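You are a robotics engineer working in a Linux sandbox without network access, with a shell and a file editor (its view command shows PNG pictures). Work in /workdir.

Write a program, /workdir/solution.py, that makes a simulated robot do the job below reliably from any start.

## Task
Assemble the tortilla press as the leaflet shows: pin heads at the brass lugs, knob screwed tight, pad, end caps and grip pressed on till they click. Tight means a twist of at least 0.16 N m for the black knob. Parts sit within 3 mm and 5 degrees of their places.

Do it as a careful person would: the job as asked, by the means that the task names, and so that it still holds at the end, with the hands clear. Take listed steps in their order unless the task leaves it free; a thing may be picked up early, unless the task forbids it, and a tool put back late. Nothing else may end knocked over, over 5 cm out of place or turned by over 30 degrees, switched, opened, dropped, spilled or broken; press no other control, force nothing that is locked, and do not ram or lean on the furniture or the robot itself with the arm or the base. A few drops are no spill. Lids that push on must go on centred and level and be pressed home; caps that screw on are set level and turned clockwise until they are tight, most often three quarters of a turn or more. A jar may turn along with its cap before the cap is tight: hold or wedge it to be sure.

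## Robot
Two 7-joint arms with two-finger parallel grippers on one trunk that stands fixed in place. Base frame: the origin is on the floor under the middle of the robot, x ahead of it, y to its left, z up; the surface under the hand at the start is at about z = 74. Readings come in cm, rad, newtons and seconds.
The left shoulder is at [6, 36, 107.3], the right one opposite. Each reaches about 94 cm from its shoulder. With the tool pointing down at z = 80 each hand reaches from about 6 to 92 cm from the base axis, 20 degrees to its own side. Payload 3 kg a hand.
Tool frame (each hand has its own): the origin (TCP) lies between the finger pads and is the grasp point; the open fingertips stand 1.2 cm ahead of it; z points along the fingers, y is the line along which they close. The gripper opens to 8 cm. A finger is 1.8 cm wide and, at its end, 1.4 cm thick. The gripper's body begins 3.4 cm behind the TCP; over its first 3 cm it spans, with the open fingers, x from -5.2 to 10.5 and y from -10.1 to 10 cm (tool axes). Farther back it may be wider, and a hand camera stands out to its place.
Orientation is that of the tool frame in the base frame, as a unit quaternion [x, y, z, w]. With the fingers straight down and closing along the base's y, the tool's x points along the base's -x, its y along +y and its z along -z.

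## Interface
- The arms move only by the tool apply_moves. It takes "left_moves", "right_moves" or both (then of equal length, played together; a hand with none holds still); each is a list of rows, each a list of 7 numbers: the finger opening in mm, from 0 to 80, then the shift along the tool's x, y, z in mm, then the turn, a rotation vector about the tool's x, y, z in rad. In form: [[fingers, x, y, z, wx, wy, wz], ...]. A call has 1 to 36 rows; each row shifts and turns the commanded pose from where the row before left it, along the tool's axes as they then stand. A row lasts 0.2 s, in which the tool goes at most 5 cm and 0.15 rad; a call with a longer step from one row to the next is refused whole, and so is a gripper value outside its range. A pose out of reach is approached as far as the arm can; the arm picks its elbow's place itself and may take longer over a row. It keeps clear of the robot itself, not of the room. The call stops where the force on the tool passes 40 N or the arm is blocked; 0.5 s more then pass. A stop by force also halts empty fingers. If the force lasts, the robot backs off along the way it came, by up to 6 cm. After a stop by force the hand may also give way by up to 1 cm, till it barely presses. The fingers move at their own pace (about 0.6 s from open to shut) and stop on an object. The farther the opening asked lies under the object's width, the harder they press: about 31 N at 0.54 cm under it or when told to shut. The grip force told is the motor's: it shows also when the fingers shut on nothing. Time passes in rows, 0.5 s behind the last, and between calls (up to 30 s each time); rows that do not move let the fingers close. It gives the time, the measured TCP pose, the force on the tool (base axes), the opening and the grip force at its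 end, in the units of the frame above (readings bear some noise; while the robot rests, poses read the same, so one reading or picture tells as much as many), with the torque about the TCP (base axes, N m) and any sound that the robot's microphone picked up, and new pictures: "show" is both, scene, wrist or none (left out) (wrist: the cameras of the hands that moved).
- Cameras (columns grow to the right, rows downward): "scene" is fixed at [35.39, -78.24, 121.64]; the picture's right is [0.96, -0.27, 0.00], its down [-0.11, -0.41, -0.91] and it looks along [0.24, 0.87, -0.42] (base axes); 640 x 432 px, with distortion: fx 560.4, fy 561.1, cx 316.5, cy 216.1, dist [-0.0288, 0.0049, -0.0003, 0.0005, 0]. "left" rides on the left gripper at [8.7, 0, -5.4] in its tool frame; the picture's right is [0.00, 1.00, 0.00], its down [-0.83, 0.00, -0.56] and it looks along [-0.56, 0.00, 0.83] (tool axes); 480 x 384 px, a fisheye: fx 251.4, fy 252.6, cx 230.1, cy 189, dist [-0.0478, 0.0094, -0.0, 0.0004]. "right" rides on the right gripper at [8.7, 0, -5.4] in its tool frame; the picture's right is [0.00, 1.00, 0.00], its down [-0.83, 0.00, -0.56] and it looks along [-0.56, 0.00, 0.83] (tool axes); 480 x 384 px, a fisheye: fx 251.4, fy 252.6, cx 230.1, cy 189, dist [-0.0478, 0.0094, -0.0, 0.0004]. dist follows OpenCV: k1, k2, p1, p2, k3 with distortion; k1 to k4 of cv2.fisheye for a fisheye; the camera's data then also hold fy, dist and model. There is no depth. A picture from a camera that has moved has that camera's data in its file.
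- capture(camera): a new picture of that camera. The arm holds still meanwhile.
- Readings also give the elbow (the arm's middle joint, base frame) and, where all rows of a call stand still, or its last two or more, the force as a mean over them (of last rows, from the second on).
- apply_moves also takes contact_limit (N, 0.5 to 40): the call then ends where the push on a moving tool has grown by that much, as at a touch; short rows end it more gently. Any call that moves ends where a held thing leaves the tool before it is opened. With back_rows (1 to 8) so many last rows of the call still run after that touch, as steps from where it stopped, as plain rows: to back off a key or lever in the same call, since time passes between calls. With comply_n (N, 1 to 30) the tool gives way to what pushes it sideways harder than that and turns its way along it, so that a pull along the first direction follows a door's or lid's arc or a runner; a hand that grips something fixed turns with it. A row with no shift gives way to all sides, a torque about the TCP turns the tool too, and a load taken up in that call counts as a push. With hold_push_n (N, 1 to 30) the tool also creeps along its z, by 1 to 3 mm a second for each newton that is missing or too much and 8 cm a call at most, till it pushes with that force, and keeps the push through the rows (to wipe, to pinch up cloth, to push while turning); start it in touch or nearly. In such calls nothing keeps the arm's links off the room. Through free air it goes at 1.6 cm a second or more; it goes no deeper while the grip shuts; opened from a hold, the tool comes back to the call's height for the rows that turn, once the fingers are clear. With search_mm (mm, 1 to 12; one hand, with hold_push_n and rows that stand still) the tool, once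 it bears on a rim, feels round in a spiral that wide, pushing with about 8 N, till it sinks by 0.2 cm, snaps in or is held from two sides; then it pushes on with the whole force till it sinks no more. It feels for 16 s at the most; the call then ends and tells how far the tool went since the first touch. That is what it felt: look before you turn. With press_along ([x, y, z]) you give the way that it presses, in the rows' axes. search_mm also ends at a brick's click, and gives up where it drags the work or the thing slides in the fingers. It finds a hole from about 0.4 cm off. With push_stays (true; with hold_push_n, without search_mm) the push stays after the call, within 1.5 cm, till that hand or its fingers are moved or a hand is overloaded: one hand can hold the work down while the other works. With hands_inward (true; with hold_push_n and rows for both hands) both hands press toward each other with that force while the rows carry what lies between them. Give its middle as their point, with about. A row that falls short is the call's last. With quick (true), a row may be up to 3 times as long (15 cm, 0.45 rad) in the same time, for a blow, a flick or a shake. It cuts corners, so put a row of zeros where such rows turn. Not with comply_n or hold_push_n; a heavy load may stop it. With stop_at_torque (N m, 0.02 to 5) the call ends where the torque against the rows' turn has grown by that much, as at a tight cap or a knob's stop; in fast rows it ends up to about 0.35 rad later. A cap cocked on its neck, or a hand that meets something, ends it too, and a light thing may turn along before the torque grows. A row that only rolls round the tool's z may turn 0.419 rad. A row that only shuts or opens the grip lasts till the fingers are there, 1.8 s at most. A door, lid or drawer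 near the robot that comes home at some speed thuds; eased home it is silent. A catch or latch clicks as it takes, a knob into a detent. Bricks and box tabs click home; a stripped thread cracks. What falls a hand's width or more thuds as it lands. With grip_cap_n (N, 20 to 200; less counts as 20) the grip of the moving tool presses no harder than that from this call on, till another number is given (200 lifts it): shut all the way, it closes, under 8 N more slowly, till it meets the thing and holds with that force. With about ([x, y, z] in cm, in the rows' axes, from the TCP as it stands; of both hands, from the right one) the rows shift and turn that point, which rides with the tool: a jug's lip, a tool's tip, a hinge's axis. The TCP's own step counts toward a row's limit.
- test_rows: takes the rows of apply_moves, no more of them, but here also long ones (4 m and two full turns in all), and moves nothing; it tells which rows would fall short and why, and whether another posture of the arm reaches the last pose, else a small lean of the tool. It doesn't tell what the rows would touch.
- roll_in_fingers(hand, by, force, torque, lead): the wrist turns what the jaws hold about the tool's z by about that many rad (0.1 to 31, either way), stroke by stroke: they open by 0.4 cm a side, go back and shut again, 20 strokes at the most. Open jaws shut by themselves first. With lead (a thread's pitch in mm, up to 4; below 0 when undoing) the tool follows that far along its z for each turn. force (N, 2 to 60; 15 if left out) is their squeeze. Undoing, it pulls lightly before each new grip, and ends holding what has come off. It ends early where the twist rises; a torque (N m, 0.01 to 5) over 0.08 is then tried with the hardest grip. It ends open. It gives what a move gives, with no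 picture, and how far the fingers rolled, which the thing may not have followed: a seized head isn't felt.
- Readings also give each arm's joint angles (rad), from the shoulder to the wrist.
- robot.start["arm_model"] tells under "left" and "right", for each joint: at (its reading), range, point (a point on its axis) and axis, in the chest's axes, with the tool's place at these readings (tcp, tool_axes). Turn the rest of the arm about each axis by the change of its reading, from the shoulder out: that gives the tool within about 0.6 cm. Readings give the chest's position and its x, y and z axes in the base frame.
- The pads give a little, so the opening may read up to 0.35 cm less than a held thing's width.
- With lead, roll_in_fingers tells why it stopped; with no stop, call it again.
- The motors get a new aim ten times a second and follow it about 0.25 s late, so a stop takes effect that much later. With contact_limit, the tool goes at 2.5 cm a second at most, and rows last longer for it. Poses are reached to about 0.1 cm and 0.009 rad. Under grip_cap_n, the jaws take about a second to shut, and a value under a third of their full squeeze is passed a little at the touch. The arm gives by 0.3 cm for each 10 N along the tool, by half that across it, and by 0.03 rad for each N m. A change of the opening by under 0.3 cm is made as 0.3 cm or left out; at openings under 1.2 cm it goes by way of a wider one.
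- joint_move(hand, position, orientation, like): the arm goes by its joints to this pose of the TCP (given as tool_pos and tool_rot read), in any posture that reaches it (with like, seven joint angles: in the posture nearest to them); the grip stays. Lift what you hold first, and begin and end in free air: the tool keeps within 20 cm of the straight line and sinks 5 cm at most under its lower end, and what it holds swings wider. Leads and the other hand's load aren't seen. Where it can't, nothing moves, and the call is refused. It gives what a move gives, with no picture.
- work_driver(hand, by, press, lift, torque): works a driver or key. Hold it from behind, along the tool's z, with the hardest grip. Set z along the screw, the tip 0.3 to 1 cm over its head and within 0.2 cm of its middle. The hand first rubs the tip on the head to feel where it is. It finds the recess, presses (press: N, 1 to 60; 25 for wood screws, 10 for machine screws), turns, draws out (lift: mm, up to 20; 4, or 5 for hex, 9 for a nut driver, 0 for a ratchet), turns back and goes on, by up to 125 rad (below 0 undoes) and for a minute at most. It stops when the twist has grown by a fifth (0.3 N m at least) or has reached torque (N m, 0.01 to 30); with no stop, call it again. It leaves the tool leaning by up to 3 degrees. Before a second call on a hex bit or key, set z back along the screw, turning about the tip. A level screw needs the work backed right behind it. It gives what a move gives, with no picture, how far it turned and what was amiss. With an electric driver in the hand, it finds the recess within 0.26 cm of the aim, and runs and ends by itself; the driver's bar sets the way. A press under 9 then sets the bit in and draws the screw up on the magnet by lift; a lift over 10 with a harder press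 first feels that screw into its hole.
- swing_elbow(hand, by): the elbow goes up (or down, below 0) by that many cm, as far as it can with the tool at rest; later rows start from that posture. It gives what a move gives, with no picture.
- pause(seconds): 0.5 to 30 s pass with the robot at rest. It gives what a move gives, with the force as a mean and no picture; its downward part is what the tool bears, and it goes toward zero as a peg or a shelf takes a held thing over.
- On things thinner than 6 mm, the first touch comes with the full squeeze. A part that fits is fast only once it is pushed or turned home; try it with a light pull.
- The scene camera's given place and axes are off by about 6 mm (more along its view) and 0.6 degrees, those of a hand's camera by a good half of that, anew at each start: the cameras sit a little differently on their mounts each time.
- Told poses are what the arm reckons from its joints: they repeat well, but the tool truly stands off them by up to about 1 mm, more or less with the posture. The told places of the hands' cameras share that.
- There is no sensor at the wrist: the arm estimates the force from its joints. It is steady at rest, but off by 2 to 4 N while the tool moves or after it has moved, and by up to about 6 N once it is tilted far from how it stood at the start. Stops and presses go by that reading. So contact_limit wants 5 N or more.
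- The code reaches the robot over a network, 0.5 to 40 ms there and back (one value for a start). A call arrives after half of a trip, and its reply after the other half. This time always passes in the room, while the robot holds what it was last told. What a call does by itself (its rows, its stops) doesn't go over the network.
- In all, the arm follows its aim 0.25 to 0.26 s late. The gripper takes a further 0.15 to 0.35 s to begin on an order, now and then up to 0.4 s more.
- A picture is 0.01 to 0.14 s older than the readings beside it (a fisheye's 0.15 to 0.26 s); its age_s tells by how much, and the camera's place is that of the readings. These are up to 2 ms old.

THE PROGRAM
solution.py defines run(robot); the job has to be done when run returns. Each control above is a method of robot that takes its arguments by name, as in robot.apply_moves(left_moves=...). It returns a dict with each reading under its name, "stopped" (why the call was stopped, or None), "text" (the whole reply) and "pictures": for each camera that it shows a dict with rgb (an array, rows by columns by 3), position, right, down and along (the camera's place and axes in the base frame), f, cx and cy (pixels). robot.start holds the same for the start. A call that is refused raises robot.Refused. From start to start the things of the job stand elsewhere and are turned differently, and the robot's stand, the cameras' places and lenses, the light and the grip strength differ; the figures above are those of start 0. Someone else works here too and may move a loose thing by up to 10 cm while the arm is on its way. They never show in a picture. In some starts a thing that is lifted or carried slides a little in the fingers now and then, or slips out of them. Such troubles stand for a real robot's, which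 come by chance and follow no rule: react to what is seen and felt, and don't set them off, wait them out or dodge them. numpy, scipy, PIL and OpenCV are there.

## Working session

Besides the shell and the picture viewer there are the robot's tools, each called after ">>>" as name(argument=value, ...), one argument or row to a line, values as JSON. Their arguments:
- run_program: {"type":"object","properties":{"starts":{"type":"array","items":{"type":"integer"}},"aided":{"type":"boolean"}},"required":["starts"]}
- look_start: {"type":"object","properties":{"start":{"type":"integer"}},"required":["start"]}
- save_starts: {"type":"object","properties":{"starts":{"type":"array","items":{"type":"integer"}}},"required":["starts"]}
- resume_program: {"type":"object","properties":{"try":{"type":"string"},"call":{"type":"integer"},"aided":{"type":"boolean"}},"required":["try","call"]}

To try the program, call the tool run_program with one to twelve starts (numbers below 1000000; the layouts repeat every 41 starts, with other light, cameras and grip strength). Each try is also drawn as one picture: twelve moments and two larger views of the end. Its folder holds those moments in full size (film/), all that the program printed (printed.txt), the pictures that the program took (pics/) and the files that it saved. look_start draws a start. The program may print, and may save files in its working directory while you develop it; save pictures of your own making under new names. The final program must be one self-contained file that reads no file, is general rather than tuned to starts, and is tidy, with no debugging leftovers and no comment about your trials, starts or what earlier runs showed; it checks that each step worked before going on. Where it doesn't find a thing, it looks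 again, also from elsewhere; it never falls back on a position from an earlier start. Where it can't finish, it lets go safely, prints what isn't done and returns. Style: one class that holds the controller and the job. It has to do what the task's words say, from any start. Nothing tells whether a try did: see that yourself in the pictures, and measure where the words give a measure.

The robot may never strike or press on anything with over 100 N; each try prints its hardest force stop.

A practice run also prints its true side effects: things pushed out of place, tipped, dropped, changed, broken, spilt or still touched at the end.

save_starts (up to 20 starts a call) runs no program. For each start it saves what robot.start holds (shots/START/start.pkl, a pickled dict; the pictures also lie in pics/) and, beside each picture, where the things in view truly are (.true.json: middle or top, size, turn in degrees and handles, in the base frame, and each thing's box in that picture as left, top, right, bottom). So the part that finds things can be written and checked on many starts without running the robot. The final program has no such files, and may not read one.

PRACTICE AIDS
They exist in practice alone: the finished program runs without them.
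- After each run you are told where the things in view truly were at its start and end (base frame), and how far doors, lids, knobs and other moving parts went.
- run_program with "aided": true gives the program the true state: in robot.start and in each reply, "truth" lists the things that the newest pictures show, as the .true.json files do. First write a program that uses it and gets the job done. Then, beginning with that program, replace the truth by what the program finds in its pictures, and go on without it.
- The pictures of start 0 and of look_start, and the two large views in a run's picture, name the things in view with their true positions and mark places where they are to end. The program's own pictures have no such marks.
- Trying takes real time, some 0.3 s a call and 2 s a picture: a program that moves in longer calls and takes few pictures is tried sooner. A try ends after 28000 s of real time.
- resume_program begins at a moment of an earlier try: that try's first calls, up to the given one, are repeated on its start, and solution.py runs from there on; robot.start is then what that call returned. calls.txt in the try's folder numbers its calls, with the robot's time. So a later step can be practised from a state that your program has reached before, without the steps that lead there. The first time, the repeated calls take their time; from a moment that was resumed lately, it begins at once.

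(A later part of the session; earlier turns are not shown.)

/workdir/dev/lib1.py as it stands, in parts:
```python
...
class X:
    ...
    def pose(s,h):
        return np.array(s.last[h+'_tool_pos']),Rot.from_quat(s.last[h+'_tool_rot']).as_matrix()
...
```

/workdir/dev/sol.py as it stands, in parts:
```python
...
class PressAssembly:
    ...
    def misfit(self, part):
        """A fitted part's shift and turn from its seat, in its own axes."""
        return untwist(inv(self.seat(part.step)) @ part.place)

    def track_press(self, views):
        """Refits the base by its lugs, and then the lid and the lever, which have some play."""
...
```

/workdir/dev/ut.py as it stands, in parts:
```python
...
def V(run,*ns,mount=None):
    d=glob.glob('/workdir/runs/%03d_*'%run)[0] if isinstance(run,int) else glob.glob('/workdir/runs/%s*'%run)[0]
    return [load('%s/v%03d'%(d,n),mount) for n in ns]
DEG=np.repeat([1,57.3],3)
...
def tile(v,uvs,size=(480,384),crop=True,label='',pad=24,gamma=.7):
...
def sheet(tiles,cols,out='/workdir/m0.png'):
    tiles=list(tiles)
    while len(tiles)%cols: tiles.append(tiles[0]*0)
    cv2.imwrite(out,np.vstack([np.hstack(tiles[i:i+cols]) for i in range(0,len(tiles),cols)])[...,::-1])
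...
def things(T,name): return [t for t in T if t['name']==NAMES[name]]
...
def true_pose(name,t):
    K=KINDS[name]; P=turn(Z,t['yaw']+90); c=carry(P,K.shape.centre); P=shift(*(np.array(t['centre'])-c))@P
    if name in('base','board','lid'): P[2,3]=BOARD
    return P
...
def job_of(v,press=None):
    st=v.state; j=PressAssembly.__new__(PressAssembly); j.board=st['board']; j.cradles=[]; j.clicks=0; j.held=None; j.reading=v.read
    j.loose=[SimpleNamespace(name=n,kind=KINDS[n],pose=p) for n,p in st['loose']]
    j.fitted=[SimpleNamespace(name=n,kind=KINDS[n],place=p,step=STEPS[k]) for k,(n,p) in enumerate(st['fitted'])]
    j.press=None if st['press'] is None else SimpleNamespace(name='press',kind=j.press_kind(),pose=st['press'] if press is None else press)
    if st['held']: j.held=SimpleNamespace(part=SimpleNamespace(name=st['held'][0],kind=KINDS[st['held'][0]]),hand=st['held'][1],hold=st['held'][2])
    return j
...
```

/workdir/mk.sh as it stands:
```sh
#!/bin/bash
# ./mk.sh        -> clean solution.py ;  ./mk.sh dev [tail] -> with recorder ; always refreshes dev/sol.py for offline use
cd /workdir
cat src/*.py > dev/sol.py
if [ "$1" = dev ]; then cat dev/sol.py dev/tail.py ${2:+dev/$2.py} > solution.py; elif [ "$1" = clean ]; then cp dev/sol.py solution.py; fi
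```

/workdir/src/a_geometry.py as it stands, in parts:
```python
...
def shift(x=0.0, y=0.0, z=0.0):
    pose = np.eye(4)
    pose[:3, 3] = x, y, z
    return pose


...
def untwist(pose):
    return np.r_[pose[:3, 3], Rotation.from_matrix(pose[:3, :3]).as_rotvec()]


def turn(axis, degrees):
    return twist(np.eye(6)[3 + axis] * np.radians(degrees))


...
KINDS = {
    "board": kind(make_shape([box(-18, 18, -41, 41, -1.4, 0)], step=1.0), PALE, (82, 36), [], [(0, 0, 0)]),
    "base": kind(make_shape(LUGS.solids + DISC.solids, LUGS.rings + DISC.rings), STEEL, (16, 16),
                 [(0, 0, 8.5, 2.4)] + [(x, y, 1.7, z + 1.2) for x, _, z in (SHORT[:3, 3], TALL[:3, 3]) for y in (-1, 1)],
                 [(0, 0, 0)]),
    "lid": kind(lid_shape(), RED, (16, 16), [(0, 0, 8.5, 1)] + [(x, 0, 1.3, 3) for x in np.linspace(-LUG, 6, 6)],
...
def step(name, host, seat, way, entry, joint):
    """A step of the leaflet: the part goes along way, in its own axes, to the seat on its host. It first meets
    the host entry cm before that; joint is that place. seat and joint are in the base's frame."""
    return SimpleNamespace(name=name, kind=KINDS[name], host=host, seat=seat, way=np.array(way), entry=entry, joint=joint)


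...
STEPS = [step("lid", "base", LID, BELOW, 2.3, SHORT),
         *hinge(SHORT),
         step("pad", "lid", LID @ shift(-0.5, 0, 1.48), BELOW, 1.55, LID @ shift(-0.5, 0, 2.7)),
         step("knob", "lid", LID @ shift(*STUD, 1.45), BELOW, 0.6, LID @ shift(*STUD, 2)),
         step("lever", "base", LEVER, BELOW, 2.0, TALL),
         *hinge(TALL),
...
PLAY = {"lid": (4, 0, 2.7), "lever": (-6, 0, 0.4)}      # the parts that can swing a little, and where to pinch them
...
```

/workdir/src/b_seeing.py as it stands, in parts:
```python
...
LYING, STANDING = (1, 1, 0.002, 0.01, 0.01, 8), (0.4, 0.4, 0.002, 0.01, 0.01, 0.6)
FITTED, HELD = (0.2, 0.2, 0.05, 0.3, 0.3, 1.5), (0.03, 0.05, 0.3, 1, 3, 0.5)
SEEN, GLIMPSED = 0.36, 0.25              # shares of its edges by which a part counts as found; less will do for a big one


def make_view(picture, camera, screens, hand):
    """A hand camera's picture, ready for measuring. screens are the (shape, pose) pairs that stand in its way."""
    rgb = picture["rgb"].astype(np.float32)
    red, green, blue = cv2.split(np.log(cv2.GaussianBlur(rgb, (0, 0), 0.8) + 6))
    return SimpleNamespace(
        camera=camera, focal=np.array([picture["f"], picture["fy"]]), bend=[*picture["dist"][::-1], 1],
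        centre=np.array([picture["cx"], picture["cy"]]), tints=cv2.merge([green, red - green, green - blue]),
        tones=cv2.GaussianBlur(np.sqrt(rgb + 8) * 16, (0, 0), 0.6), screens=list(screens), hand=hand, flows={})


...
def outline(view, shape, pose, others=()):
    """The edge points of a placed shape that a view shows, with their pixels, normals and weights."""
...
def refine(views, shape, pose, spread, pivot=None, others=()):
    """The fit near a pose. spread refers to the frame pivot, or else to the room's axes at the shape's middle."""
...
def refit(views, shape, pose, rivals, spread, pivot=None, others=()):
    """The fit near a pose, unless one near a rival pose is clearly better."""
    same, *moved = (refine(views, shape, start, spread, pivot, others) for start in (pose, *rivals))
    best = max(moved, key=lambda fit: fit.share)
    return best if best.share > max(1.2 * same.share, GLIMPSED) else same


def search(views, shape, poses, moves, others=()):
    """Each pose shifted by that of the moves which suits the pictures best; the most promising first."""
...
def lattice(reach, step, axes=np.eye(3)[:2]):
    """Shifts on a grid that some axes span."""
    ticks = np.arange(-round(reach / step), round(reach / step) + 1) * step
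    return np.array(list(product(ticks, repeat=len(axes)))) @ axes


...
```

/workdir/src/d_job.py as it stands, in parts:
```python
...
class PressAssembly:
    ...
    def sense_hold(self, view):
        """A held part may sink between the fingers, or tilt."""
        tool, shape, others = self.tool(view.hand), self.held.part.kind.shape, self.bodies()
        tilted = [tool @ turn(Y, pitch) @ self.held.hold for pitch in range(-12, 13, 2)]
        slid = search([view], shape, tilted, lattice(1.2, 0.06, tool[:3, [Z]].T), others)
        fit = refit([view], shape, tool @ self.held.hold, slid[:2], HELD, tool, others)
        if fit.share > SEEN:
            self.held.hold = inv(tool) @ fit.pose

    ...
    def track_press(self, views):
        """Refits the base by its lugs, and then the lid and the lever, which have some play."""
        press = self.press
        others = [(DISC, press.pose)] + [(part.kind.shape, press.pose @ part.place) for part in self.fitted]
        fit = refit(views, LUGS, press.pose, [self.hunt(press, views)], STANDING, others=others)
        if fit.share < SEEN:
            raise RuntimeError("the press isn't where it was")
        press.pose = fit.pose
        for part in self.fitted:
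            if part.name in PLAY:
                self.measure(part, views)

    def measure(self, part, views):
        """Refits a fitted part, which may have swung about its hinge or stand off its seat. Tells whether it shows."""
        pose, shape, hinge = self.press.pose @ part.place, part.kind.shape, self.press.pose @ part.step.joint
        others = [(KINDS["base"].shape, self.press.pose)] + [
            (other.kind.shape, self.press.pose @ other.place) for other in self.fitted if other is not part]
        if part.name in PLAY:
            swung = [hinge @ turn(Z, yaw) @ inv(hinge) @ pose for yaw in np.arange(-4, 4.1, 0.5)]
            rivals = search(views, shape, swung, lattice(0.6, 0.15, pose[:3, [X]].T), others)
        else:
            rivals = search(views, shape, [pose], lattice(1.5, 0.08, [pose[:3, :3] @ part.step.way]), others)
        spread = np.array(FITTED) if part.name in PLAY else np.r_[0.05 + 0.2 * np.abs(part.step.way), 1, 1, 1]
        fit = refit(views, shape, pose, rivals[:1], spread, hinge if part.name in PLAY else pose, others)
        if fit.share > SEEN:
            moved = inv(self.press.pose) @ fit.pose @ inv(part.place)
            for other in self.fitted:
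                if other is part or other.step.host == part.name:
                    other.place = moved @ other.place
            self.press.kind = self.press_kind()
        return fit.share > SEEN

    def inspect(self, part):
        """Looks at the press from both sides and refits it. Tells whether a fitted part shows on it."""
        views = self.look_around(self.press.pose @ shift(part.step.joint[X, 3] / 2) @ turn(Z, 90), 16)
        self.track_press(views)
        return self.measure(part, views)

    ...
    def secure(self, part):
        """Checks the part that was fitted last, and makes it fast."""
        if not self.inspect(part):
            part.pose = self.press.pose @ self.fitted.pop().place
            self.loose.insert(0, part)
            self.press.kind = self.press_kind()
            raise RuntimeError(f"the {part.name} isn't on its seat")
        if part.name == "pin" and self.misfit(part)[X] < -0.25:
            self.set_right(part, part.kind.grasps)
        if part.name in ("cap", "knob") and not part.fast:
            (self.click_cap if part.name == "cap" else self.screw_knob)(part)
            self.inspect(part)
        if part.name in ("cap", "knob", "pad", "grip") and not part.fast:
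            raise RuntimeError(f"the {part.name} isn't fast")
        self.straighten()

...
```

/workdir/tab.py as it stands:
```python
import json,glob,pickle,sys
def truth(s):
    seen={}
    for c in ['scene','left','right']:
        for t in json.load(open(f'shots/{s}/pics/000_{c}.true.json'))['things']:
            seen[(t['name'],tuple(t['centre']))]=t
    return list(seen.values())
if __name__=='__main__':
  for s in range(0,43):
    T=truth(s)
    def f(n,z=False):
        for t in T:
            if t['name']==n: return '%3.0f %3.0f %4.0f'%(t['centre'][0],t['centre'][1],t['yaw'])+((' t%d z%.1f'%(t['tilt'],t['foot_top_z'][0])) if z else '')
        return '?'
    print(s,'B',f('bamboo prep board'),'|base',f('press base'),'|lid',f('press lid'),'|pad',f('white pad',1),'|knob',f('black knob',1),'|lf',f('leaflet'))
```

```bash
cd /workdir; sed -i "s#glob.glob('/workdir/runs/%s\*'%run)\[0\]#'/workdir/runs/'+(run if 'start' in run else run.replace('_','_start'))#" dev/ut.py; ./py /tmp/r14.py
```

```text
3 (20,) 0.59 [-0.03  0.15 -0.09] | 0.59 [-0.03  0.16 -0.01] | 0.47 [ 0.04  0.57  2.37]
3 (20, 21) 0.72 [-0.01  0.06 -0.48] | 0.72 [-0.01  0.05 -0.53] | 0.71 [-0.00  0.04 -0.58]
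3 (22, 23) 0.67 [-0.00  0.00 -0.16] lid 0.60 [ 0.21 -0.02  0.1] | 0.67 [-0.00  0.00 -0.15] lid 0.60 [ 0.21 -0.02  0.1] | 0.66 [-0.00  0.03 -0.38] lid 0.60 [ 0.21 -0.04  0.3]
3 (27,) 0.74 [ 0.01 -0.02 -0.02] lid 0.66 [ 0.19 -0.02  0.1] | 0.75 [ 0.01 -0.02 -0.03] lid 0.66 [ 0.20 -0.02  0.1] | 0.72 [ 0.03 -0.02  0.07] lid 0.66 [ 0.18 -0.02  0.0]
3 (27, 28) 0.74 [ 0.01 -0.02 -0.02] lid 0.64 [ 0.20 -0.02  0.0] | 0.75 [ 0.01 -0.03  0.02] lid 0.64 [ 0.19 -0.02  0.0] | 0.69 [ 0.01 -0.03  0.02] lid 0.64 [ 0.19 -0.02  0.0]
3 (32, 33) 0.67 [ 0.03 -0.05  0.01] lid 0.62 [ 0.17  0.11  0.5] | 0.68 [ 0.02 -0.05  0.01] lid 0.62 [ 0.17  0.11  0.5] | 0.62 [ 0.03 -0.07  0.18] lid 0.62 [ 0.17  0.13  0.4] | pin 0.47 [-0.14 -0.02 -0.01]
3 (37,) 0.74 [ 0.05 -0.09  0.16] lid 0.65 [ 0.09  0.11  0.4] | 0.74 [ 0.04 -0.09  0.13] lid 0.65 [ 0.10  0.11  0.4] | 0.68 [ 0.04 -0.09  0.15] lid 0.65 [ 0.10  0.12  0.4] | pin 0.55 [-0.13 -0.02 -0.01]
3 (37, 38) 0.64 [ 0.02 -0.04 -0.20] lid 0.61 [ 0.04  0.07  0.1] | 0.63 [ 0.02 -0.04 -0.19] lid 0.61 [ 0.03  0.06  0.1] | 0.63 [ 0.02 -0.04 -0.21] lid 0.61 [ 0.04  0.07  0.1] | pin 0.44 [-0.04 -0.04 -0.01]
3 (40, 41) 0.70 [ 0.02 -0.04 -0.11] lid 0.61 [ 0.11 -0.38 -1.8] | 0.68 [ 0.03 -0.05 -0.03] lid 0.61 [ 0.10 -0.37 -1.9] | 0.65 [ 0.02 -0.05 -0.05] lid 0.62 [ 0.11 -0.37 -1.9] | cap 0.57 [ 0.2   0.03 -0.  ]
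3 (42,) 0.63 [-0.00 -0.07 -0.09] lid 0.54 [-0.02 -0.27 -1.2] | 0.65 [-0.00 -0.06 -0.08] lid 0.54 [-0.02 -0.26 -1.1] | 0.62 [-0.01 -0.07 -0.11] lid 0.54 [-0.02 -0.26 -1.1] | cap 0.68 [0.27 0.01 0.  ]
3 (46, 47) 0.64 [ 0.06 -0.06 -0.11] lid 0.70 [-0.02 -0.35 -2.0] | 0.65 [ 0.06 -0.05 -0.10] lid 0.70 [-0.02 -0.35 -2.0] | 0.62 [ 0.06 -0.06 -0.15] lid 0.70 [-0.02 -0.35 -1.9] | cap 0.67 [0.39 0.   0.01]
3 (48, 49) 0.70 [ 0.02 -0.03 -0.17] lid 0.62 [-0.08 -0.38 -2.0] | 0.69 [ 0.02 -0.03 -0.15] lid 0.62 [-0.08 -0.38 -2.0] | 0.57 [ 0.02 -0.20  0.80] lid 0.62 [-0.08 -0.21 -2.8] | pad 0.82 [-0.03 -0.01  0.12]
3 (53, 54) 0.48 [-0.02 -0.02 -0.20] lid 0.63 [-0.09 -0.44 -2.6] | 0.49 [-0.01 -0.02 -0.19] lid 0.63 [-0.09 -0.44 -2.6] | FAIL 0.35 | pad 0.28 [0. 0. 0.]
3 (55, 56) 0.69 [ 0.03 -0.07 -0.01] lid 0.62 [-0.10 -0.35 -2.0] | 0.68 [ 0.03 -0.07 -0.02] lid 0.62 [-0.10 -0.35 -2.0] | 0.66 [ 0.03 -0.03 -0.30] lid 0.62 [-0.09 -0.39 -1.7] | knob 0.66 [-0.04  0.    0.05]
3 (57, 58) 0.69 [ 0.08 -0.01  0.07] lid 0.63 [-0.13 -0.30 -1.6] | 0.69 [ 0.08 -0.02  0.12] lid 0.63 [-0.13 -0.29 -1.6] | 0.63 [ 0.09  0.04 -0.18] lid 0.63 [-0.14 -0.35 -1.4] | knob 0.63 [-0.02  0.01 -0.5 ]
38 (20, 21) 0.47 [ 0.01 -0.11  0.02] | 0.42 [-0.03 -0.03 -0.06] | 0.42 [ 0.08  0.05 -1.13]
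38 (32,) 0.67 [ 0.01 -0.11  0.01] lid 0.60 [-0.12 -0.02 -0.3] | 0.68 [ 0.01 -0.11  0.02] lid 0.60 [-0.12 -0.02 -0.3] | 0.68 [ 0.01 -0.11  0.01] lid 0.60 [-0.13 -0.02 -0.3]
38 (32, 33) 0.68 [-0.01 -0.11 -0.01] lid 0.56 [-0.12 -0.02 -0.4] | 0.68 [-0.01 -0.11 -0.04] lid 0.56 [-0.12 -0.02 -0.3] | 0.65 [-0.02 -0.10 -0.10] lid 0.56 [-0.11 -0.02 -0.3]
38 (88, 89) 0.60 [ 0.01 -0.04 -0.06] lid 0.44 [ 0.09  0.37  1.4] | 0.60 [ 0.01 -0.02 -0.20] lid 0.48 [ 0.10  0.40  1.9] | FAIL 0.35 | pin 0.20 [0. 0. 0.]
38 (93, 94) 0.60 [ 0.05 -0.03 -0.05] lid 0.53 [ 0.02  0.28  1.3] | 0.60 [ 0.06 -0.03 -0.06] lid 0.53 [ 0.01  0.29  1.4] | FAIL 0.32 | pin 0.14 [0. 0. 0.]
38 (97, 98) 0.62 [ 0.02 -0.05  0.10] lid 0.54 [ 0.00  0.27  1.4] | 0.63 [ 0.02 -0.05  0.10] lid 0.53 [ 0.00  0.27  1.4] | 0.42 [-0.06  0.48  3.05] lid 0.57 [ 0.15 -0.11 -0.6] | pin 0.05 [0. 0. 0.]
38 (104, 105) 0.58 [ 0.01 -0.07  0.14] lid 0.48 [ 0.11  0.40  1.8] | 0.59 [ 0.01 -0.07  0.13] lid 0.47 [ 0.11  0.39  1.8] | FAIL 0.35 | cap 0.07 [0. 0. 0.]
```

```bash
cd /workdir; cat > /tmp/r15.py <<'E'
from ut import *
ts=[]
for ns in ((88,89),(93,),(97,)):
    vs=V('024_38',*ns); P=true_pose('base',things(vs[0].truth,'base')[0]); j=job_of(vs[0],P)
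    print([inv(P)@np.r_[t['centre'],1] for t in things(vs[0].truth,'pin')], j.misfit(j.fitted[1]))
    for v in vs: ts.append(tile(v,outline(v,KINDS['pin'].shape,P@STEPS[1].seat,[(KINDS['base'].shape,P)]).pixels,size=(360,360),pad=60))
sheet(ts,4)
E
./py /tmp/r15.py
```

```text
[array([ -4.79, -17.35,   0.7 ,   1.  ]), array([-10.29,  -0.16,   3.7 ,   1.  ])] [-0.02  0.02  0.02 -0.   -0.   -0.  ]
[array([ -4.79, -17.35,   0.7 ,   1.  ]), array([-10.29,  -0.16,   3.7 ,   1.  ])] [-0.08  0.01  0.04 -0.   -0.   -0.01]
[array([ -4.79, -17.35,   0.7 ,   1.  ]), array([-10.32,  -1.3 ,   3.8 ,   1.  ])] [-0.08  0.01  0.04 -0.   -0.   -0.01]
```

View /workdir/m0.png

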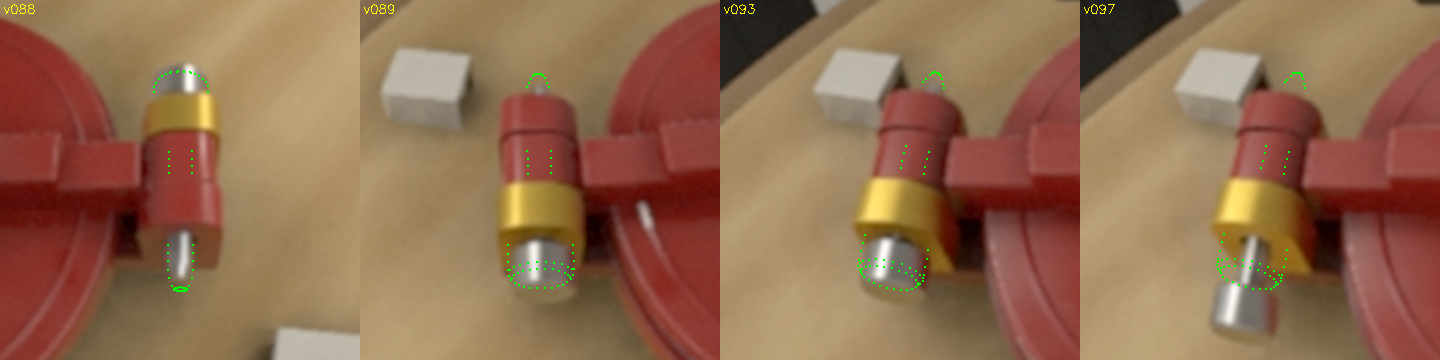

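```bash
cd /workdir; python3 - <<'E'
p='src/d_job.py'; s=open(p).read()
old=s[s.index("        if part.name in PLAY:\n            swung"):s.index("        if fit.share > SEEN:\n            moved = inv")]
new='''        if part.name in PLAY:
            swung = [hinge @ turn(Z, yaw) @ inv(hinge) @ pose for yaw in np.arange(-4, 4.1, 0.5)]
            rivals = search(views, shape, swung, lattice(0.6, 0.15, pose[:3, [X]].T), others)
            fit = refit(views, shape, pose, rivals[:1], SWINGING, hinge, others)
        else:
            seat = self.press.pose @ self.seat(part.step)
            backed = [seat @ shift(*-part.step.way * back) for back in np.arange(-0.6, 2.1, 0.2)]
            rivals = search(views, shape, backed, lattice(0.2, 0.1), others)
            fit = refit(views, shape, pose, rivals[:2], [*0.08 + 0.15 * np.abs(part.step.way), 1, 1, 1], pose, others)
'''
s=s.replace(old,new); open(p,'w').write(s)
p='src/b_seeing.py'; s=open(p).read(); s=s.replace("FITTED, HELD =","SWINGING, HELD ="); open(p,'w').write(s)
E
./mk.sh dev; ./py /tmp/r14.py | sed 's/).*|/) /' | grep -v lid
```

```text
3 (20,)  0.47 [ 0.04  0.57  2.37]
3 (20, 21)  0.71 [-0.00  0.04 -0.58]
3 (32, 33)  pin 0.50 [-0.14 -0.05 -0.02]
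3 (37,)  pin 0.58 [-0.13 -0.03 -0.02]
3 (37, 38)  pin 0.63 [-0.15 -0.04 -0.02]
3 (40, 41)  cap 0.59 [ 0.2   0.04 -0.01]
3 (42,)  cap 0.68 [0.27 0.01 0.  ]
3 (46, 47)  cap 0.71 [0.42 0.01 0.05]
3 (48, 49)  pad 0.83 [-0.04 -0.01  0.12]
3 (53, 54)  pad 0.43 [-0.32 -0.11  0.26]
3 (55, 56)  knob 0.66 [-0.06  0.01  0.05]
3 (57, 58)  knob 0.62 [-0.03  0.01 -0.49]
38 (20, 21)  0.42 [ 0.08  0.05 -1.13]
38 (88, 89)  pin 0.20 [0. 0. 0.]
38 (93, 94)  pin 0.14 [0. 0. 0.]
38 (97, 98)  pin 0.42 [-1.55  0.08 -0.01]
38 (104, 105)  cap 0.07 [0. 0. 0.]
```

```bash
cd /workdir; cat > /tmp/r15.py <<'E'
from ut import *
ts=[]
vs=V('024_38',88,89); P=true_pose('base',things(vs[0].truth,'base')[0]); j=job_of(vs[0],P); j.track_press(vs); P=j.press.pose
S=KINDS['pin'].shape; oth=[(KINDS['base'].shape,P),(KINDS['lid'].shape,P@j.fitted[0].place)]
print(j.misfit(j.fitted[0])*DEG)
for b in (0,.2,.4,.6):
  for y in (0,-.1):
    f=refine(vs,S,P@STEPS[1].seat@shift(-b,y),[.23,.08,.08,1,1,1],P@STEPS[1].seat,oth); print(b,y,'%.2f'%f.share,untwist(inv(P@STEPS[1].seat)@f.pose)*DEG,[round(outline(v,S,f.pose,oth).weights.sum()) for v in vs])
f=refine(vs,S,P@STEPS[1].seat@shift(-.4,-.1),[.23,.08,.08,1,1,1],P@STEPS[1].seat,oth)
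for v in vs: ts.append(tile(v,outline(v,S,f.pose,oth).pixels,size=(500,500),pad=20))
sheet(ts,2)
E
./py /tmp/r15.py
```

```text
[ 0.08  0.46 -0.11 -0.4  -0.19  2.39]
0 0 0.22 [-0.09 -0.    0.02  0.    0.   -0.06] [94, 134]
0 -0.1 0.23 [ 0.01 -0.1   0.01 -0.    0.    0.09] [94, 103]
0.2 0 0.42 [-0.39 -0.04 -0.02 -0.    0.01 -0.15] [99, 128]
0.2 -0.1 0.42 [-0.39 -0.08 -0.02  0.01  0.03  0.08] [100, 128]
0.4 0 0.39 [-0.41 -0.04 -0.01 -0.    0.06 -0.14] [97, 128]
0.4 -0.1 0.41 [-0.41 -0.08 -0.01  0.    0.05  0.07] [94, 128]
0.6 0 0.38 [-0.42 -0.04  0.   -0.    0.09 -0.08] [98, 128]
0.6 -0.1 0.40 [-0.42 -0.08 -0.    0.    0.07  0.06] [100, 126]
```

View /workdir/m0.png

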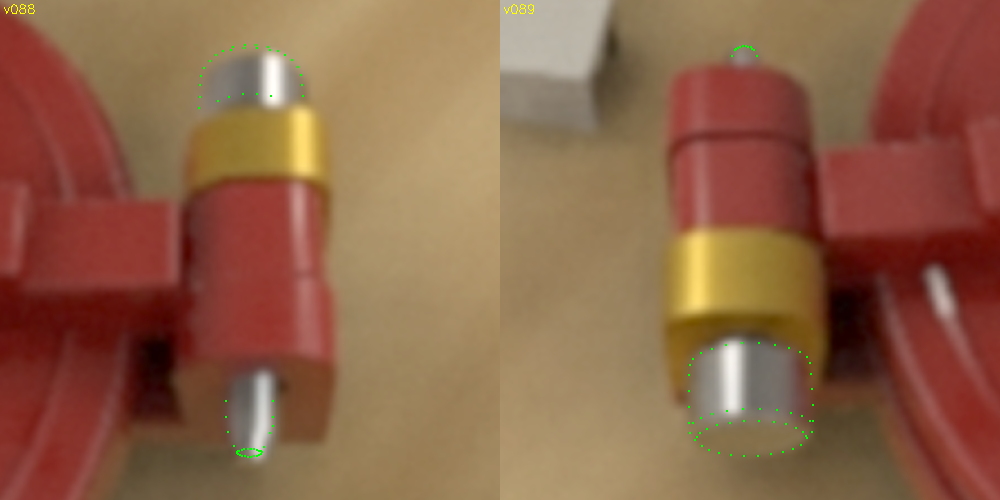

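```bash
cd /workdir; python3 - <<'E'
p='src/d_job.py'; s=open(p).read()
old=s[s.index("            backed = [seat"):s.index("        if fit.share > SEEN:\n            moved = inv")]
new='''            rivals = [seat @ shift(*-part.step.way * back) for back in np.arange(-0.6, 2, 0.3)]
            fit = refit(views, shape, pose, rivals, [*0.06 + 0.17 * np.abs(part.step.way), 1, 1, 1], pose, others)
'''
s=s.replace(old,new)
s=s.replace("        if fit.share > SEEN:\n            moved = inv","        if fit.share > SHOWING:\n            moved = inv").replace("        return fit.share > SEEN\n\n    def inspect","        return fit.share > SHOWING\n\n    def inspect")
s=s.replace('''        if not self.inspect(part):
            part.pose''','''        if not self.inspect(part) and not part.fast and part.name != "pin":
            part.pose''')
open(p,'w').write(s)
p='src/b_seeing.py'; s=open(p).read()
old=s[s.index("SEEN, GLIMPSED"):s.index("\n\n\ndef make_view")]
s=s.replace(old,"# The share of its edges by which a part counts as found: a small one, one on its seat, a big one.\nSEEN, SHOWING, GLIMPSED = 0.36, 0.3, 0.25"); open(p,'w').write(s)
E
./mk.sh dev; ./py /tmp/r14.py | sed 's/).*|/) /' | grep -v lid | tail -9; nproc
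```

```text
3 (48, 49)  pad 0.83 [-0.04 -0.01  0.12]
3 (53, 54)  pad 0.28 [0. 0. 0.]
3 (55, 56)  knob 0.66 [-0.05  0.01  0.05]
3 (57, 58)  knob 0.62 [-0.02  0.01 -0.49]
38 (20, 21)  0.42 [ 0.08  0.05 -1.13]
38 (88, 89)  pin 0.19 [0. 0. 0.]
38 (93, 94)  pin 0.25 [0. 0. 0.]
38 (97, 98)  pin 0.38 [-1.57 -0.04 -0.  ]
38 (104, 105)  cap 0.07 [0. 0. 0.]
2
```

>>> run_program(
  starts=[3,38,0,1,5,9,12,22],
  aided=true,
)

```text
start 3: the program ran to its end; ended at 484 s after 261 calls; force stops 0; side effects: none; picture: runs/026_start3/film.png
truly, at the start (base frame, cm): press base middle [63.3, -6.3, 79.3], turned -89.0 degrees; press lid middle [64.2, 13.8, 76.9], turned -93.0 degrees; press lever middle [62.4, -41.8, 76.2], turned -89.0 degrees; steel pin middle [49.1, -27.8, 77.0], turned -179.0 degrees; steel pin middle [55.6, -27.7, 77.0], turned -179.0 degrees; white pad middle [47.2, 1.6, 76.3], turned -39.0 degrees; black knob middle [46.9, 21.2, 76.8], turned 94.0 degrees; wooden grip middle [69.1, -34.7, 76.7], turned -89.0 degrees; black end cap middle [64.6, -21.4, 76.2], turned 90.0 degrees; black end cap middle [70.7, -26.8, 76.2], turned 90.0 degrees; bamboo prep board middle [61.3, -6.3, 75.5], turned -89.0 degrees
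truly, at the end (base frame, cm): press base middle [58.8, -9.0, 79.3], turned -75.0 degrees; press lid middle [57.5, -9.6, 79.3], turned -77.0 degrees; press lever middle [62.4, -41.8, 76.2], turned -89.0 degrees; steel pin middle [48.9, -12.0, 79.1], turned -165.0 degrees; steel pin middle [55.6, -27.7, 77.0], turned -179.0 degrees; white pad middle [47.2, 1.6, 76.3], turned -39.0 degrees; black knob middle [46.9, 21.2, 76.8], turned 94.0 degrees; wooden grip middle [69.1, -34.7, 76.7], turned -89.0 degrees; black end cap middle [46.9, -4.1, 76.2], turned -9.0 degrees; black end cap middle [70.7, -26.8, 76.2], turned 91.0 degrees
Stopped, as no hand can take the cap where it lies. Not done: cap, pad, knob, lever, pin, cap, grip.
setbacks: ["the cap isn't on its seat", 'no hand can take the cap where it lies', 'no hand can take the cap where it lies', 'no hand can take the cap where it lies', 'no hand can take the cap where it lies']

start 38: the program ran to its end; ended at 507 s after 269 calls; force stops 0; side effects: none; picture: runs/026_start38/film.png
truly, at the start (base frame, cm): press base middle [58.7, -6.3, 79.3], turned -89.0 degrees; press lid middle [63.6, 22.1, 76.9], turned 60.0 degrees; press lever middle [57.7, -41.8, 76.2], turned -89.0 degrees; steel pin middle [44.5, -27.8, 77.0], turned -179.0 degrees; steel pin middle [51.0, -27.7, 77.0], turned -179.0 degrees; white pad middle [43.8, -2.9, 76.3], turned 119.0 degrees; black knob middle [42.4, 27.3, 76.8], turned 28.0 degrees; wooden grip middle [64.4, -34.8, 76.7], turned -89.0 degrees; black end cap middle [59.9, -21.4, 76.2], turned 90.0 degrees; black end cap middle [66.0, -26.8, 76.2], turned 90.0 degrees; bamboo prep board middle [56.7, -6.4, 75.5], turned -89.0 degrees
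truly, at the end (base frame, cm): press base middle [57.4, 1.2, 79.3], turned -45.0 degrees; press lid middle [56.7, 0.0, 79.3], turned -47.0 degrees; press lever middle [57.7, -41.8, 76.2], turned -89.0 degrees; steel pin middle [44.5, -27.8, 77.0], turned -179.0 degrees; steel pin middle [50.3, -6.3, 79.1], turned -135.0 degrees; white pad middle [43.8, -2.9, 76.3], turned 119.0 degrees; black knob middle [42.4, 27.3, 76.8], turned 28.0 degrees; wooden grip middle [64.4, -34.8, 76.7], turned -89.0 degrees; black end cap middle [46.0, -1.6, 76.2], turned 130.0 degrees; black end cap middle [66.0, -26.8, 76.2], turned 90.0 degrees
Stopped, as no hand can take the cap where it lies. Not done: cap, pad, knob, lever, pin, cap, grip.
setbacks: ["the cap isn't on its seat", 'no hand can take the cap where it lies', 'no hand can take the cap where it lies', 'no hand can take the cap where it lies', 'no hand can take the cap where it lies']

start 0: the program ran to its end; ended at 1113 s after 529 calls; force stops 0; side effects: none; picture: runs/026_start0/film.png
truly, at the start (base frame, cm): press base middle [70.8, 3.6, 79.3], turned 93.0 degrees; press lid middle [69.6, 34.0, 76.9], turned 127.0 degrees; press lever middle [66.6, -30.2, 76.2], turned -89.0 degrees; steel pin middle [53.3, -16.1, 77.0], turned -179.0 degrees; steel pin middle [59.8, -16.0, 77.0], turned -179.0 degrees; white pad middle [50.3, 15.8, 76.3], turned -135.0 degrees; black knob middle [48.4, 29.5, 76.8], turned -171.0 degrees; wooden grip middle [73.2, -23.1, 76.7], turned -89.0 degrees; black end cap middle [68.8, -9.7, 76.2], turned 90.0 degrees; black end cap middle [74.8, -15.1, 76.2], turned 90.0 degrees; bamboo prep board middle [65.5, 5.3, 75.5], turned -89.0 degrees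; leaflet middle [98.1, 13.4, 87.3], turned -89.0 degrees
truly, at the end (base frame, cm): press base middle [54.5, -0.4, 79.3], turned 152.0 degrees; press lid middle [69.6, 34.0, 76.9], turned 127.0 degrees; press lever middle [66.6, -30.2, 76.2], turned -89.0 degrees; steel pin middle [53.3, -16.1, 77.0], turned -179.0 degrees; steel pin middle [59.8, -16.0, 77.0], turned -179.0 degrees; white pad middle [50.3, 15.8, 76.3], turned -135.0 degrees; black knob middle [48.4, 29.5, 76.8], turned -171.0 degrees; wooden grip middle [73.2, -23.1, 76.7], turned -89.0 degrees; black end cap middle [68.8, -9.7, 76.2], turned 91.0 degrees; black end cap middle [74.8, -15.1, 76.2], turned 91.0 degrees
Stopped, as the lid is nowhere to be seen. Not done: lid, pin, cap, pad, knob, lever, pin, cap, grip.
setbacks: ['the lid is nowhere to be seen', 'the lid is nowhere to be seen', 'the lid is nowhere to be seen', 'the lid is nowhere to be seen', 'the lid is nowhere to be seen']

start 1: the program ran to its end; ended at 1657 s after 800 calls; force stops 1, the hardest at 40 N; side effects: none; picture: runs/026_start1/film.png
truly, at the start (base frame, cm): press base middle [73.7, 5.5, 79.3], turned 78.0 degrees; press lid middle [73.9, 33.4, 76.9], turned -83.0 degrees; press lever middle [65.8, -28.1, 76.2], turned -92.0 degrees; steel pin middle [53.3, -13.3, 77.0], turned 178.0 degrees; steel pin middle [59.8, -13.6, 77.0], turned 178.0 degrees; white pad middle [57.3, 28.0, 76.3], turned 129.0 degrees; black knob middle [45.6, 44.7, 75.6], turned 77.0 degrees; wooden grip middle [72.8, -21.4, 76.7], turned -92.0 degrees; black end cap middle [69.1, -7.9, 76.2], turned 86.0 degrees; black end cap middle [74.9, -13.6, 76.2], turned 86.0 degrees; bamboo prep board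 middle [66.7, 7.4, 75.5], turned -92.0 degrees
truly, at the end (base frame, cm): press base middle [53.5, 5.3, 79.3], turned 10.0 degrees; press lid middle [53.8, 3.9, 79.3], turned 10.0 degrees; press lever middle [53.5, 5.4, 82.0], turned 11.0 degrees; steel pin middle [51.5, 15.6, 81.9], turned -80.0 degrees; steel pin middle [55.3, -4.9, 79.1], turned -80.0 degrees; white pad middle [53.6, 4.8, 80.2], turned -169.0 degrees; black knob middle [59.0, 4.3, 80.0], turned 146.0 degrees; wooden grip middle [55.7, -6.2, 81.9], turned 11.0 degrees; black end cap middle [52.3, -5.4, 79.1], turned -95.0 degrees; black end cap middle [48.6, 15.1, 81.9], turned 101.0 degrees
Stopped, as the grip isn't fast. Not done: grip.
setbacks: ['the left arm was held up', 'the left arm was held up', "the pin didn't go in", "the grip isn't fast", "the grip isn't fast", "the grip isn't fast", "the grip isn't fast", "the grip isn't fast"]

start 5: the program ran to its end; ended at 212 s after 106 calls; force stops 2, the hardest at 46 N; side effects: tp base on the floor; picture: runs/026_start5/film.png
truly, at the start (base frame, cm): press base middle [70.7, -2.2, 79.3], turned 111.0 degrees; press lid middle [72.7, 22.0, 76.9], turned 95.0 degrees; press lever middle [66.7, -40.1, 76.2], turned -90.0 degrees; steel pin middle [53.6, -25.9, 77.0], turned -180.0 degrees; steel pin middle [60.1, -25.8, 77.0], turned -180.0 degrees; white pad middle [46.0, 9.8, 75.1], turned -178.0 degrees; black knob middle [54.0, 20.6, 76.8], turned 54.0 degrees; wooden grip middle [73.4, -33.0, 76.7], turned -90.0 degrees; black end cap middle [69.1, -19.6, 76.2], turned 89.0 degrees; black end cap middle [75.1, -25.1, 76.2], turned 89.0 degrees; bamboo prep board middle [66.1, -4.6, 75.5],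 turned -90.0 degrees
truly, at the end (base frame, cm): press lid middle [72.7, 22.0, 76.9], turned 95.0 degrees; press lever middle [66.7, -40.1, 76.2], turned -90.0 degrees; steel pin middle [53.6, -25.9, 77.0], turned -180.0 degrees; steel pin middle [60.1, -25.8, 77.0], turned -180.0 degrees; white pad middle [46.0, 9.8, 75.1], turned -178.0 degrees; black knob middle [54.0, 20.6, 76.8], turned 54.0 degrees; wooden grip middle [73.4, -33.0, 76.7], turned -90.0 degrees; black end cap middle [69.1, -19.6, 76.2], turned 90.0 degrees; black end cap middle [75.1, -25.1, 76.2], turned 90.0 degrees; bamboo prep board middle [65.9, -4.6, 75.5], turned -90.0 degrees; leaflet middle [100.5, -7.5, 87.3], turned -82.0 degrees
 "solution.py", line 1381, in run
    try: dev_run(job)
         ~~~~~~~^^^^^
  File "solution.py", line 1378, in dev_run
    def dev_run(job): job.run()
                      ~~~~~~~^^
  File "solution.py", line 1281, in run
    self.persist(self.place_base)
    ~~~~~~~~~~~~^^^^^^^^^^^^^^^^^
  File "solution.py", line 1263, in persist
    return action(*arguments)
  File "solution.py", line 1330, in g
    try: return f(self, *a, **k)
                ~^^^^^^^^^^^^^^^
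  File "solution.py", line 1063, in place_base
    plan = plan_drag(self.press.pose, self.board, self.loose, self.posts(self.press))
                     ^^^^^^^^^^^^^^^
AttributeError: 'NoneType' object has no attribute 'pose'

setbacks: ['the right arm was held up', 'the base is nowhere to be seen']

start 9: the program ran to its end; ended at 998 s after 477 calls; force stops 0; side effects: none; picture: runs/026_start9/film.png
truly, at the start (base frame, cm): press base middle [57.2, 8.2, 79.3], turned -91.0 degrees; press lid middle [61.3, 29.6, 76.9], turned 76.0 degrees; press lever middle [55.2, -27.3, 76.2], turned -91.0 degrees; steel pin middle [42.3, -12.8, 77.0], turned 179.0 degrees; steel pin middle [48.8, -12.9, 77.0], turned 179.0 degrees; white pad middle [39.1, 28.5, 76.3], turned 50.0 degrees; black knob middle [44.8, 45.8, 76.8], turned -143.0 degrees; wooden grip middle [62.1, -20.4, 76.7], turned -91.0 degrees; black end cap middle [58.0, -6.9, 76.2], turned 89.0 degrees; black end cap middle [63.9, -12.5, 76.2], turned 89.0 degrees; bamboo prep board middle [55.2, 8.2, 75.5], turned -91.0 degrees; leaflet middle [89.5, 14.4, 87.3], turned -95.0 degrees
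truly, at the end (base frame, cm): press base middle [42.5, 11.3, 79.3], turned -14.0 degrees; press lid middle [61.3, 29.6, 76.9], turned 76.0 degrees; press lever middle [55.2, -27.3, 76.2], turned -91.0 degrees; steel pin middle [42.3, -12.8, 77.0], turned 179.0 degrees; steel pin middle [48.8, -12.9, 77.0], turned 179.0 degrees; white pad middle [39.1, 28.5, 76.3], turned 50.0 degrees; black knob middle [44.8, 45.8, 76.8], turned -143.0 degrees; wooden grip middle [62.1, -20.4, 76.7], turned -91.0 degrees; black end cap middle [58.0, -6.9, 76.2], turned 89.0 degrees; black end cap middle [63.9, -12.5, 76.2], turned 89.0 degrees; bamboo prep board middle [55.2, 8.2, 75.5], turned -91.0 degrees
Stopped, as the lid is nowhere to be seen. Not done: lid, pin, cap, pad, knob, lever, pin, cap, grip.
setbacks: ["the press isn't where it was", 'the lid is nowhere to be seen', 'the lid is nowhere to be seen', 'the lid is nowhere to be seen', 'the lid is nowhere to be seen', 'the lid is nowhere to be seen']

start 12: the program ran to its end; ended at 988 s after 466 calls; force stops 0; side effects: none; picture: runs/026_start12/film.png
truly, at the start (base frame, cm): press base middle [61.0, -0.5, 79.3], turned -100.0 degrees; press lid middle [74.3, 25.1, 76.9], turned -104.0 degrees; press lever middle [66.3, -36.5, 76.2], turned -92.0 degrees; steel pin middle [53.8, -21.7, 77.0], turned 178.0 degrees; steel pin middle [60.3, -22.0, 77.0], turned 178.0 degrees; white pad middle [55.8, 14.5, 76.3], turned -92.0 degrees; black knob middle [47.6, 26.1, 75.5], turned -93.0 degrees; wooden grip middle [73.3, -29.8, 76.7], turned -92.0 degrees; black end cap middle [69.6, -16.2, 76.2], turned 88.0 degrees; black end cap middle [75.4, -21.9, 76.2], turned 88.0 degrees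; bamboo prep board middle [67.2, -1.0, 75.5], turned -92.0 degrees
truly, at the end (base frame, cm): press base middle [61.0, -0.5, 79.3], turned -100.0 degrees; press lid middle [74.3, 25.1, 76.9], turned -104.0 degrees; press lever middle [66.3, -36.5, 76.2], turned -92.0 degrees; steel pin middle [53.8, -21.7, 77.0], turned 178.0 degrees; steel pin middle [60.3, -22.0, 77.0], turned 178.0 degrees; white pad middle [55.8, 14.5, 76.3], turned -92.0 degrees; black knob middle [47.6, 26.1, 75.5], turned -93.0 degrees; wooden grip middle [73.3, -29.8, 76.7], turned -92.0 degrees; black end cap middle [69.6, -16.2, 76.2], turned 88.0 degrees; black end cap middle [75.4, -21.9, 76.2], turned 88.0 degrees
Stopped, as the lid is nowhere to be seen. Not done: lid, pin, cap, pad, knob, lever, pin, cap, grip.
setbacks: ['the lid is nowhere to be seen', 'the lid is nowhere to be seen', 'the lid is nowhere to be seen', 'the lid is nowhere to be seen', 'the lid is nowhere to be seen']

start 22: the program ran to its end; ended at 361 s after 183 calls; force stops 0; side effects: none; picture: runs/026_start22/film.png
truly, at the start (base frame, cm): press base middle [73.8, -5.9, 79.3], turned 78.0 degrees; press lid middle [62.8, 22.6, 76.9], turned 83.0 degrees; press lever middle [66.0, -39.9, 76.2], turned -90.0 degrees; steel pin middle [52.8, -25.7, 77.0], turned -180.0 degrees; steel pin middle [59.3, -25.7, 77.0], turned -180.0 degrees; white pad middle [50.8, 6.6, 76.3], turned 176.0 degrees; black knob middle [47.7, 36.2, 76.8], turned 50.0 degrees; wooden grip middle [72.7, -32.9, 76.7], turned -90.0 degrees; black end cap middle [68.4, -19.5, 76.2], turned 90.0 degrees; black end cap middle [74.4, -24.9, 76.2], turned 90.0 degrees; bamboo prep board middle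 [65.3, -4.4, 75.5], turned -90.0 degrees
truly, at the end (base frame, cm): press base middle [68.4, -8.2, 80.1], turned -7.0 degrees; press lid middle [62.8, 22.6, 76.9], turned 83.0 degrees; press lever middle [66.0, -39.9, 76.2], turned -90.0 degrees; steel pin middle [52.8, -25.7, 77.0], turned -180.0 degrees; steel pin middle [59.3, -25.7, 77.0], turned -180.0 degrees; white pad middle [50.8, 6.6, 76.3], turned 176.0 degrees; black knob middle [47.7, 36.2, 76.8], turned 50.0 degrees; wooden grip middle [72.7, -32.9, 76.7], turned -90.0 degrees; black end cap middle [68.3, -19.8, 76.2], turned 164.0 degrees; black end cap middle [74.4, -24.9, 76.2], turned 90.0 degrees
Stopped, as the press isn't where it was. Not done: lid, pin, cap, pad, knob, lever, pin, cap, grip.
setbacks: ['the fingers cling to a part', "the press isn't where it was", "the press isn't where it was", "the press isn't where it was", "the press isn't where it was"]
```

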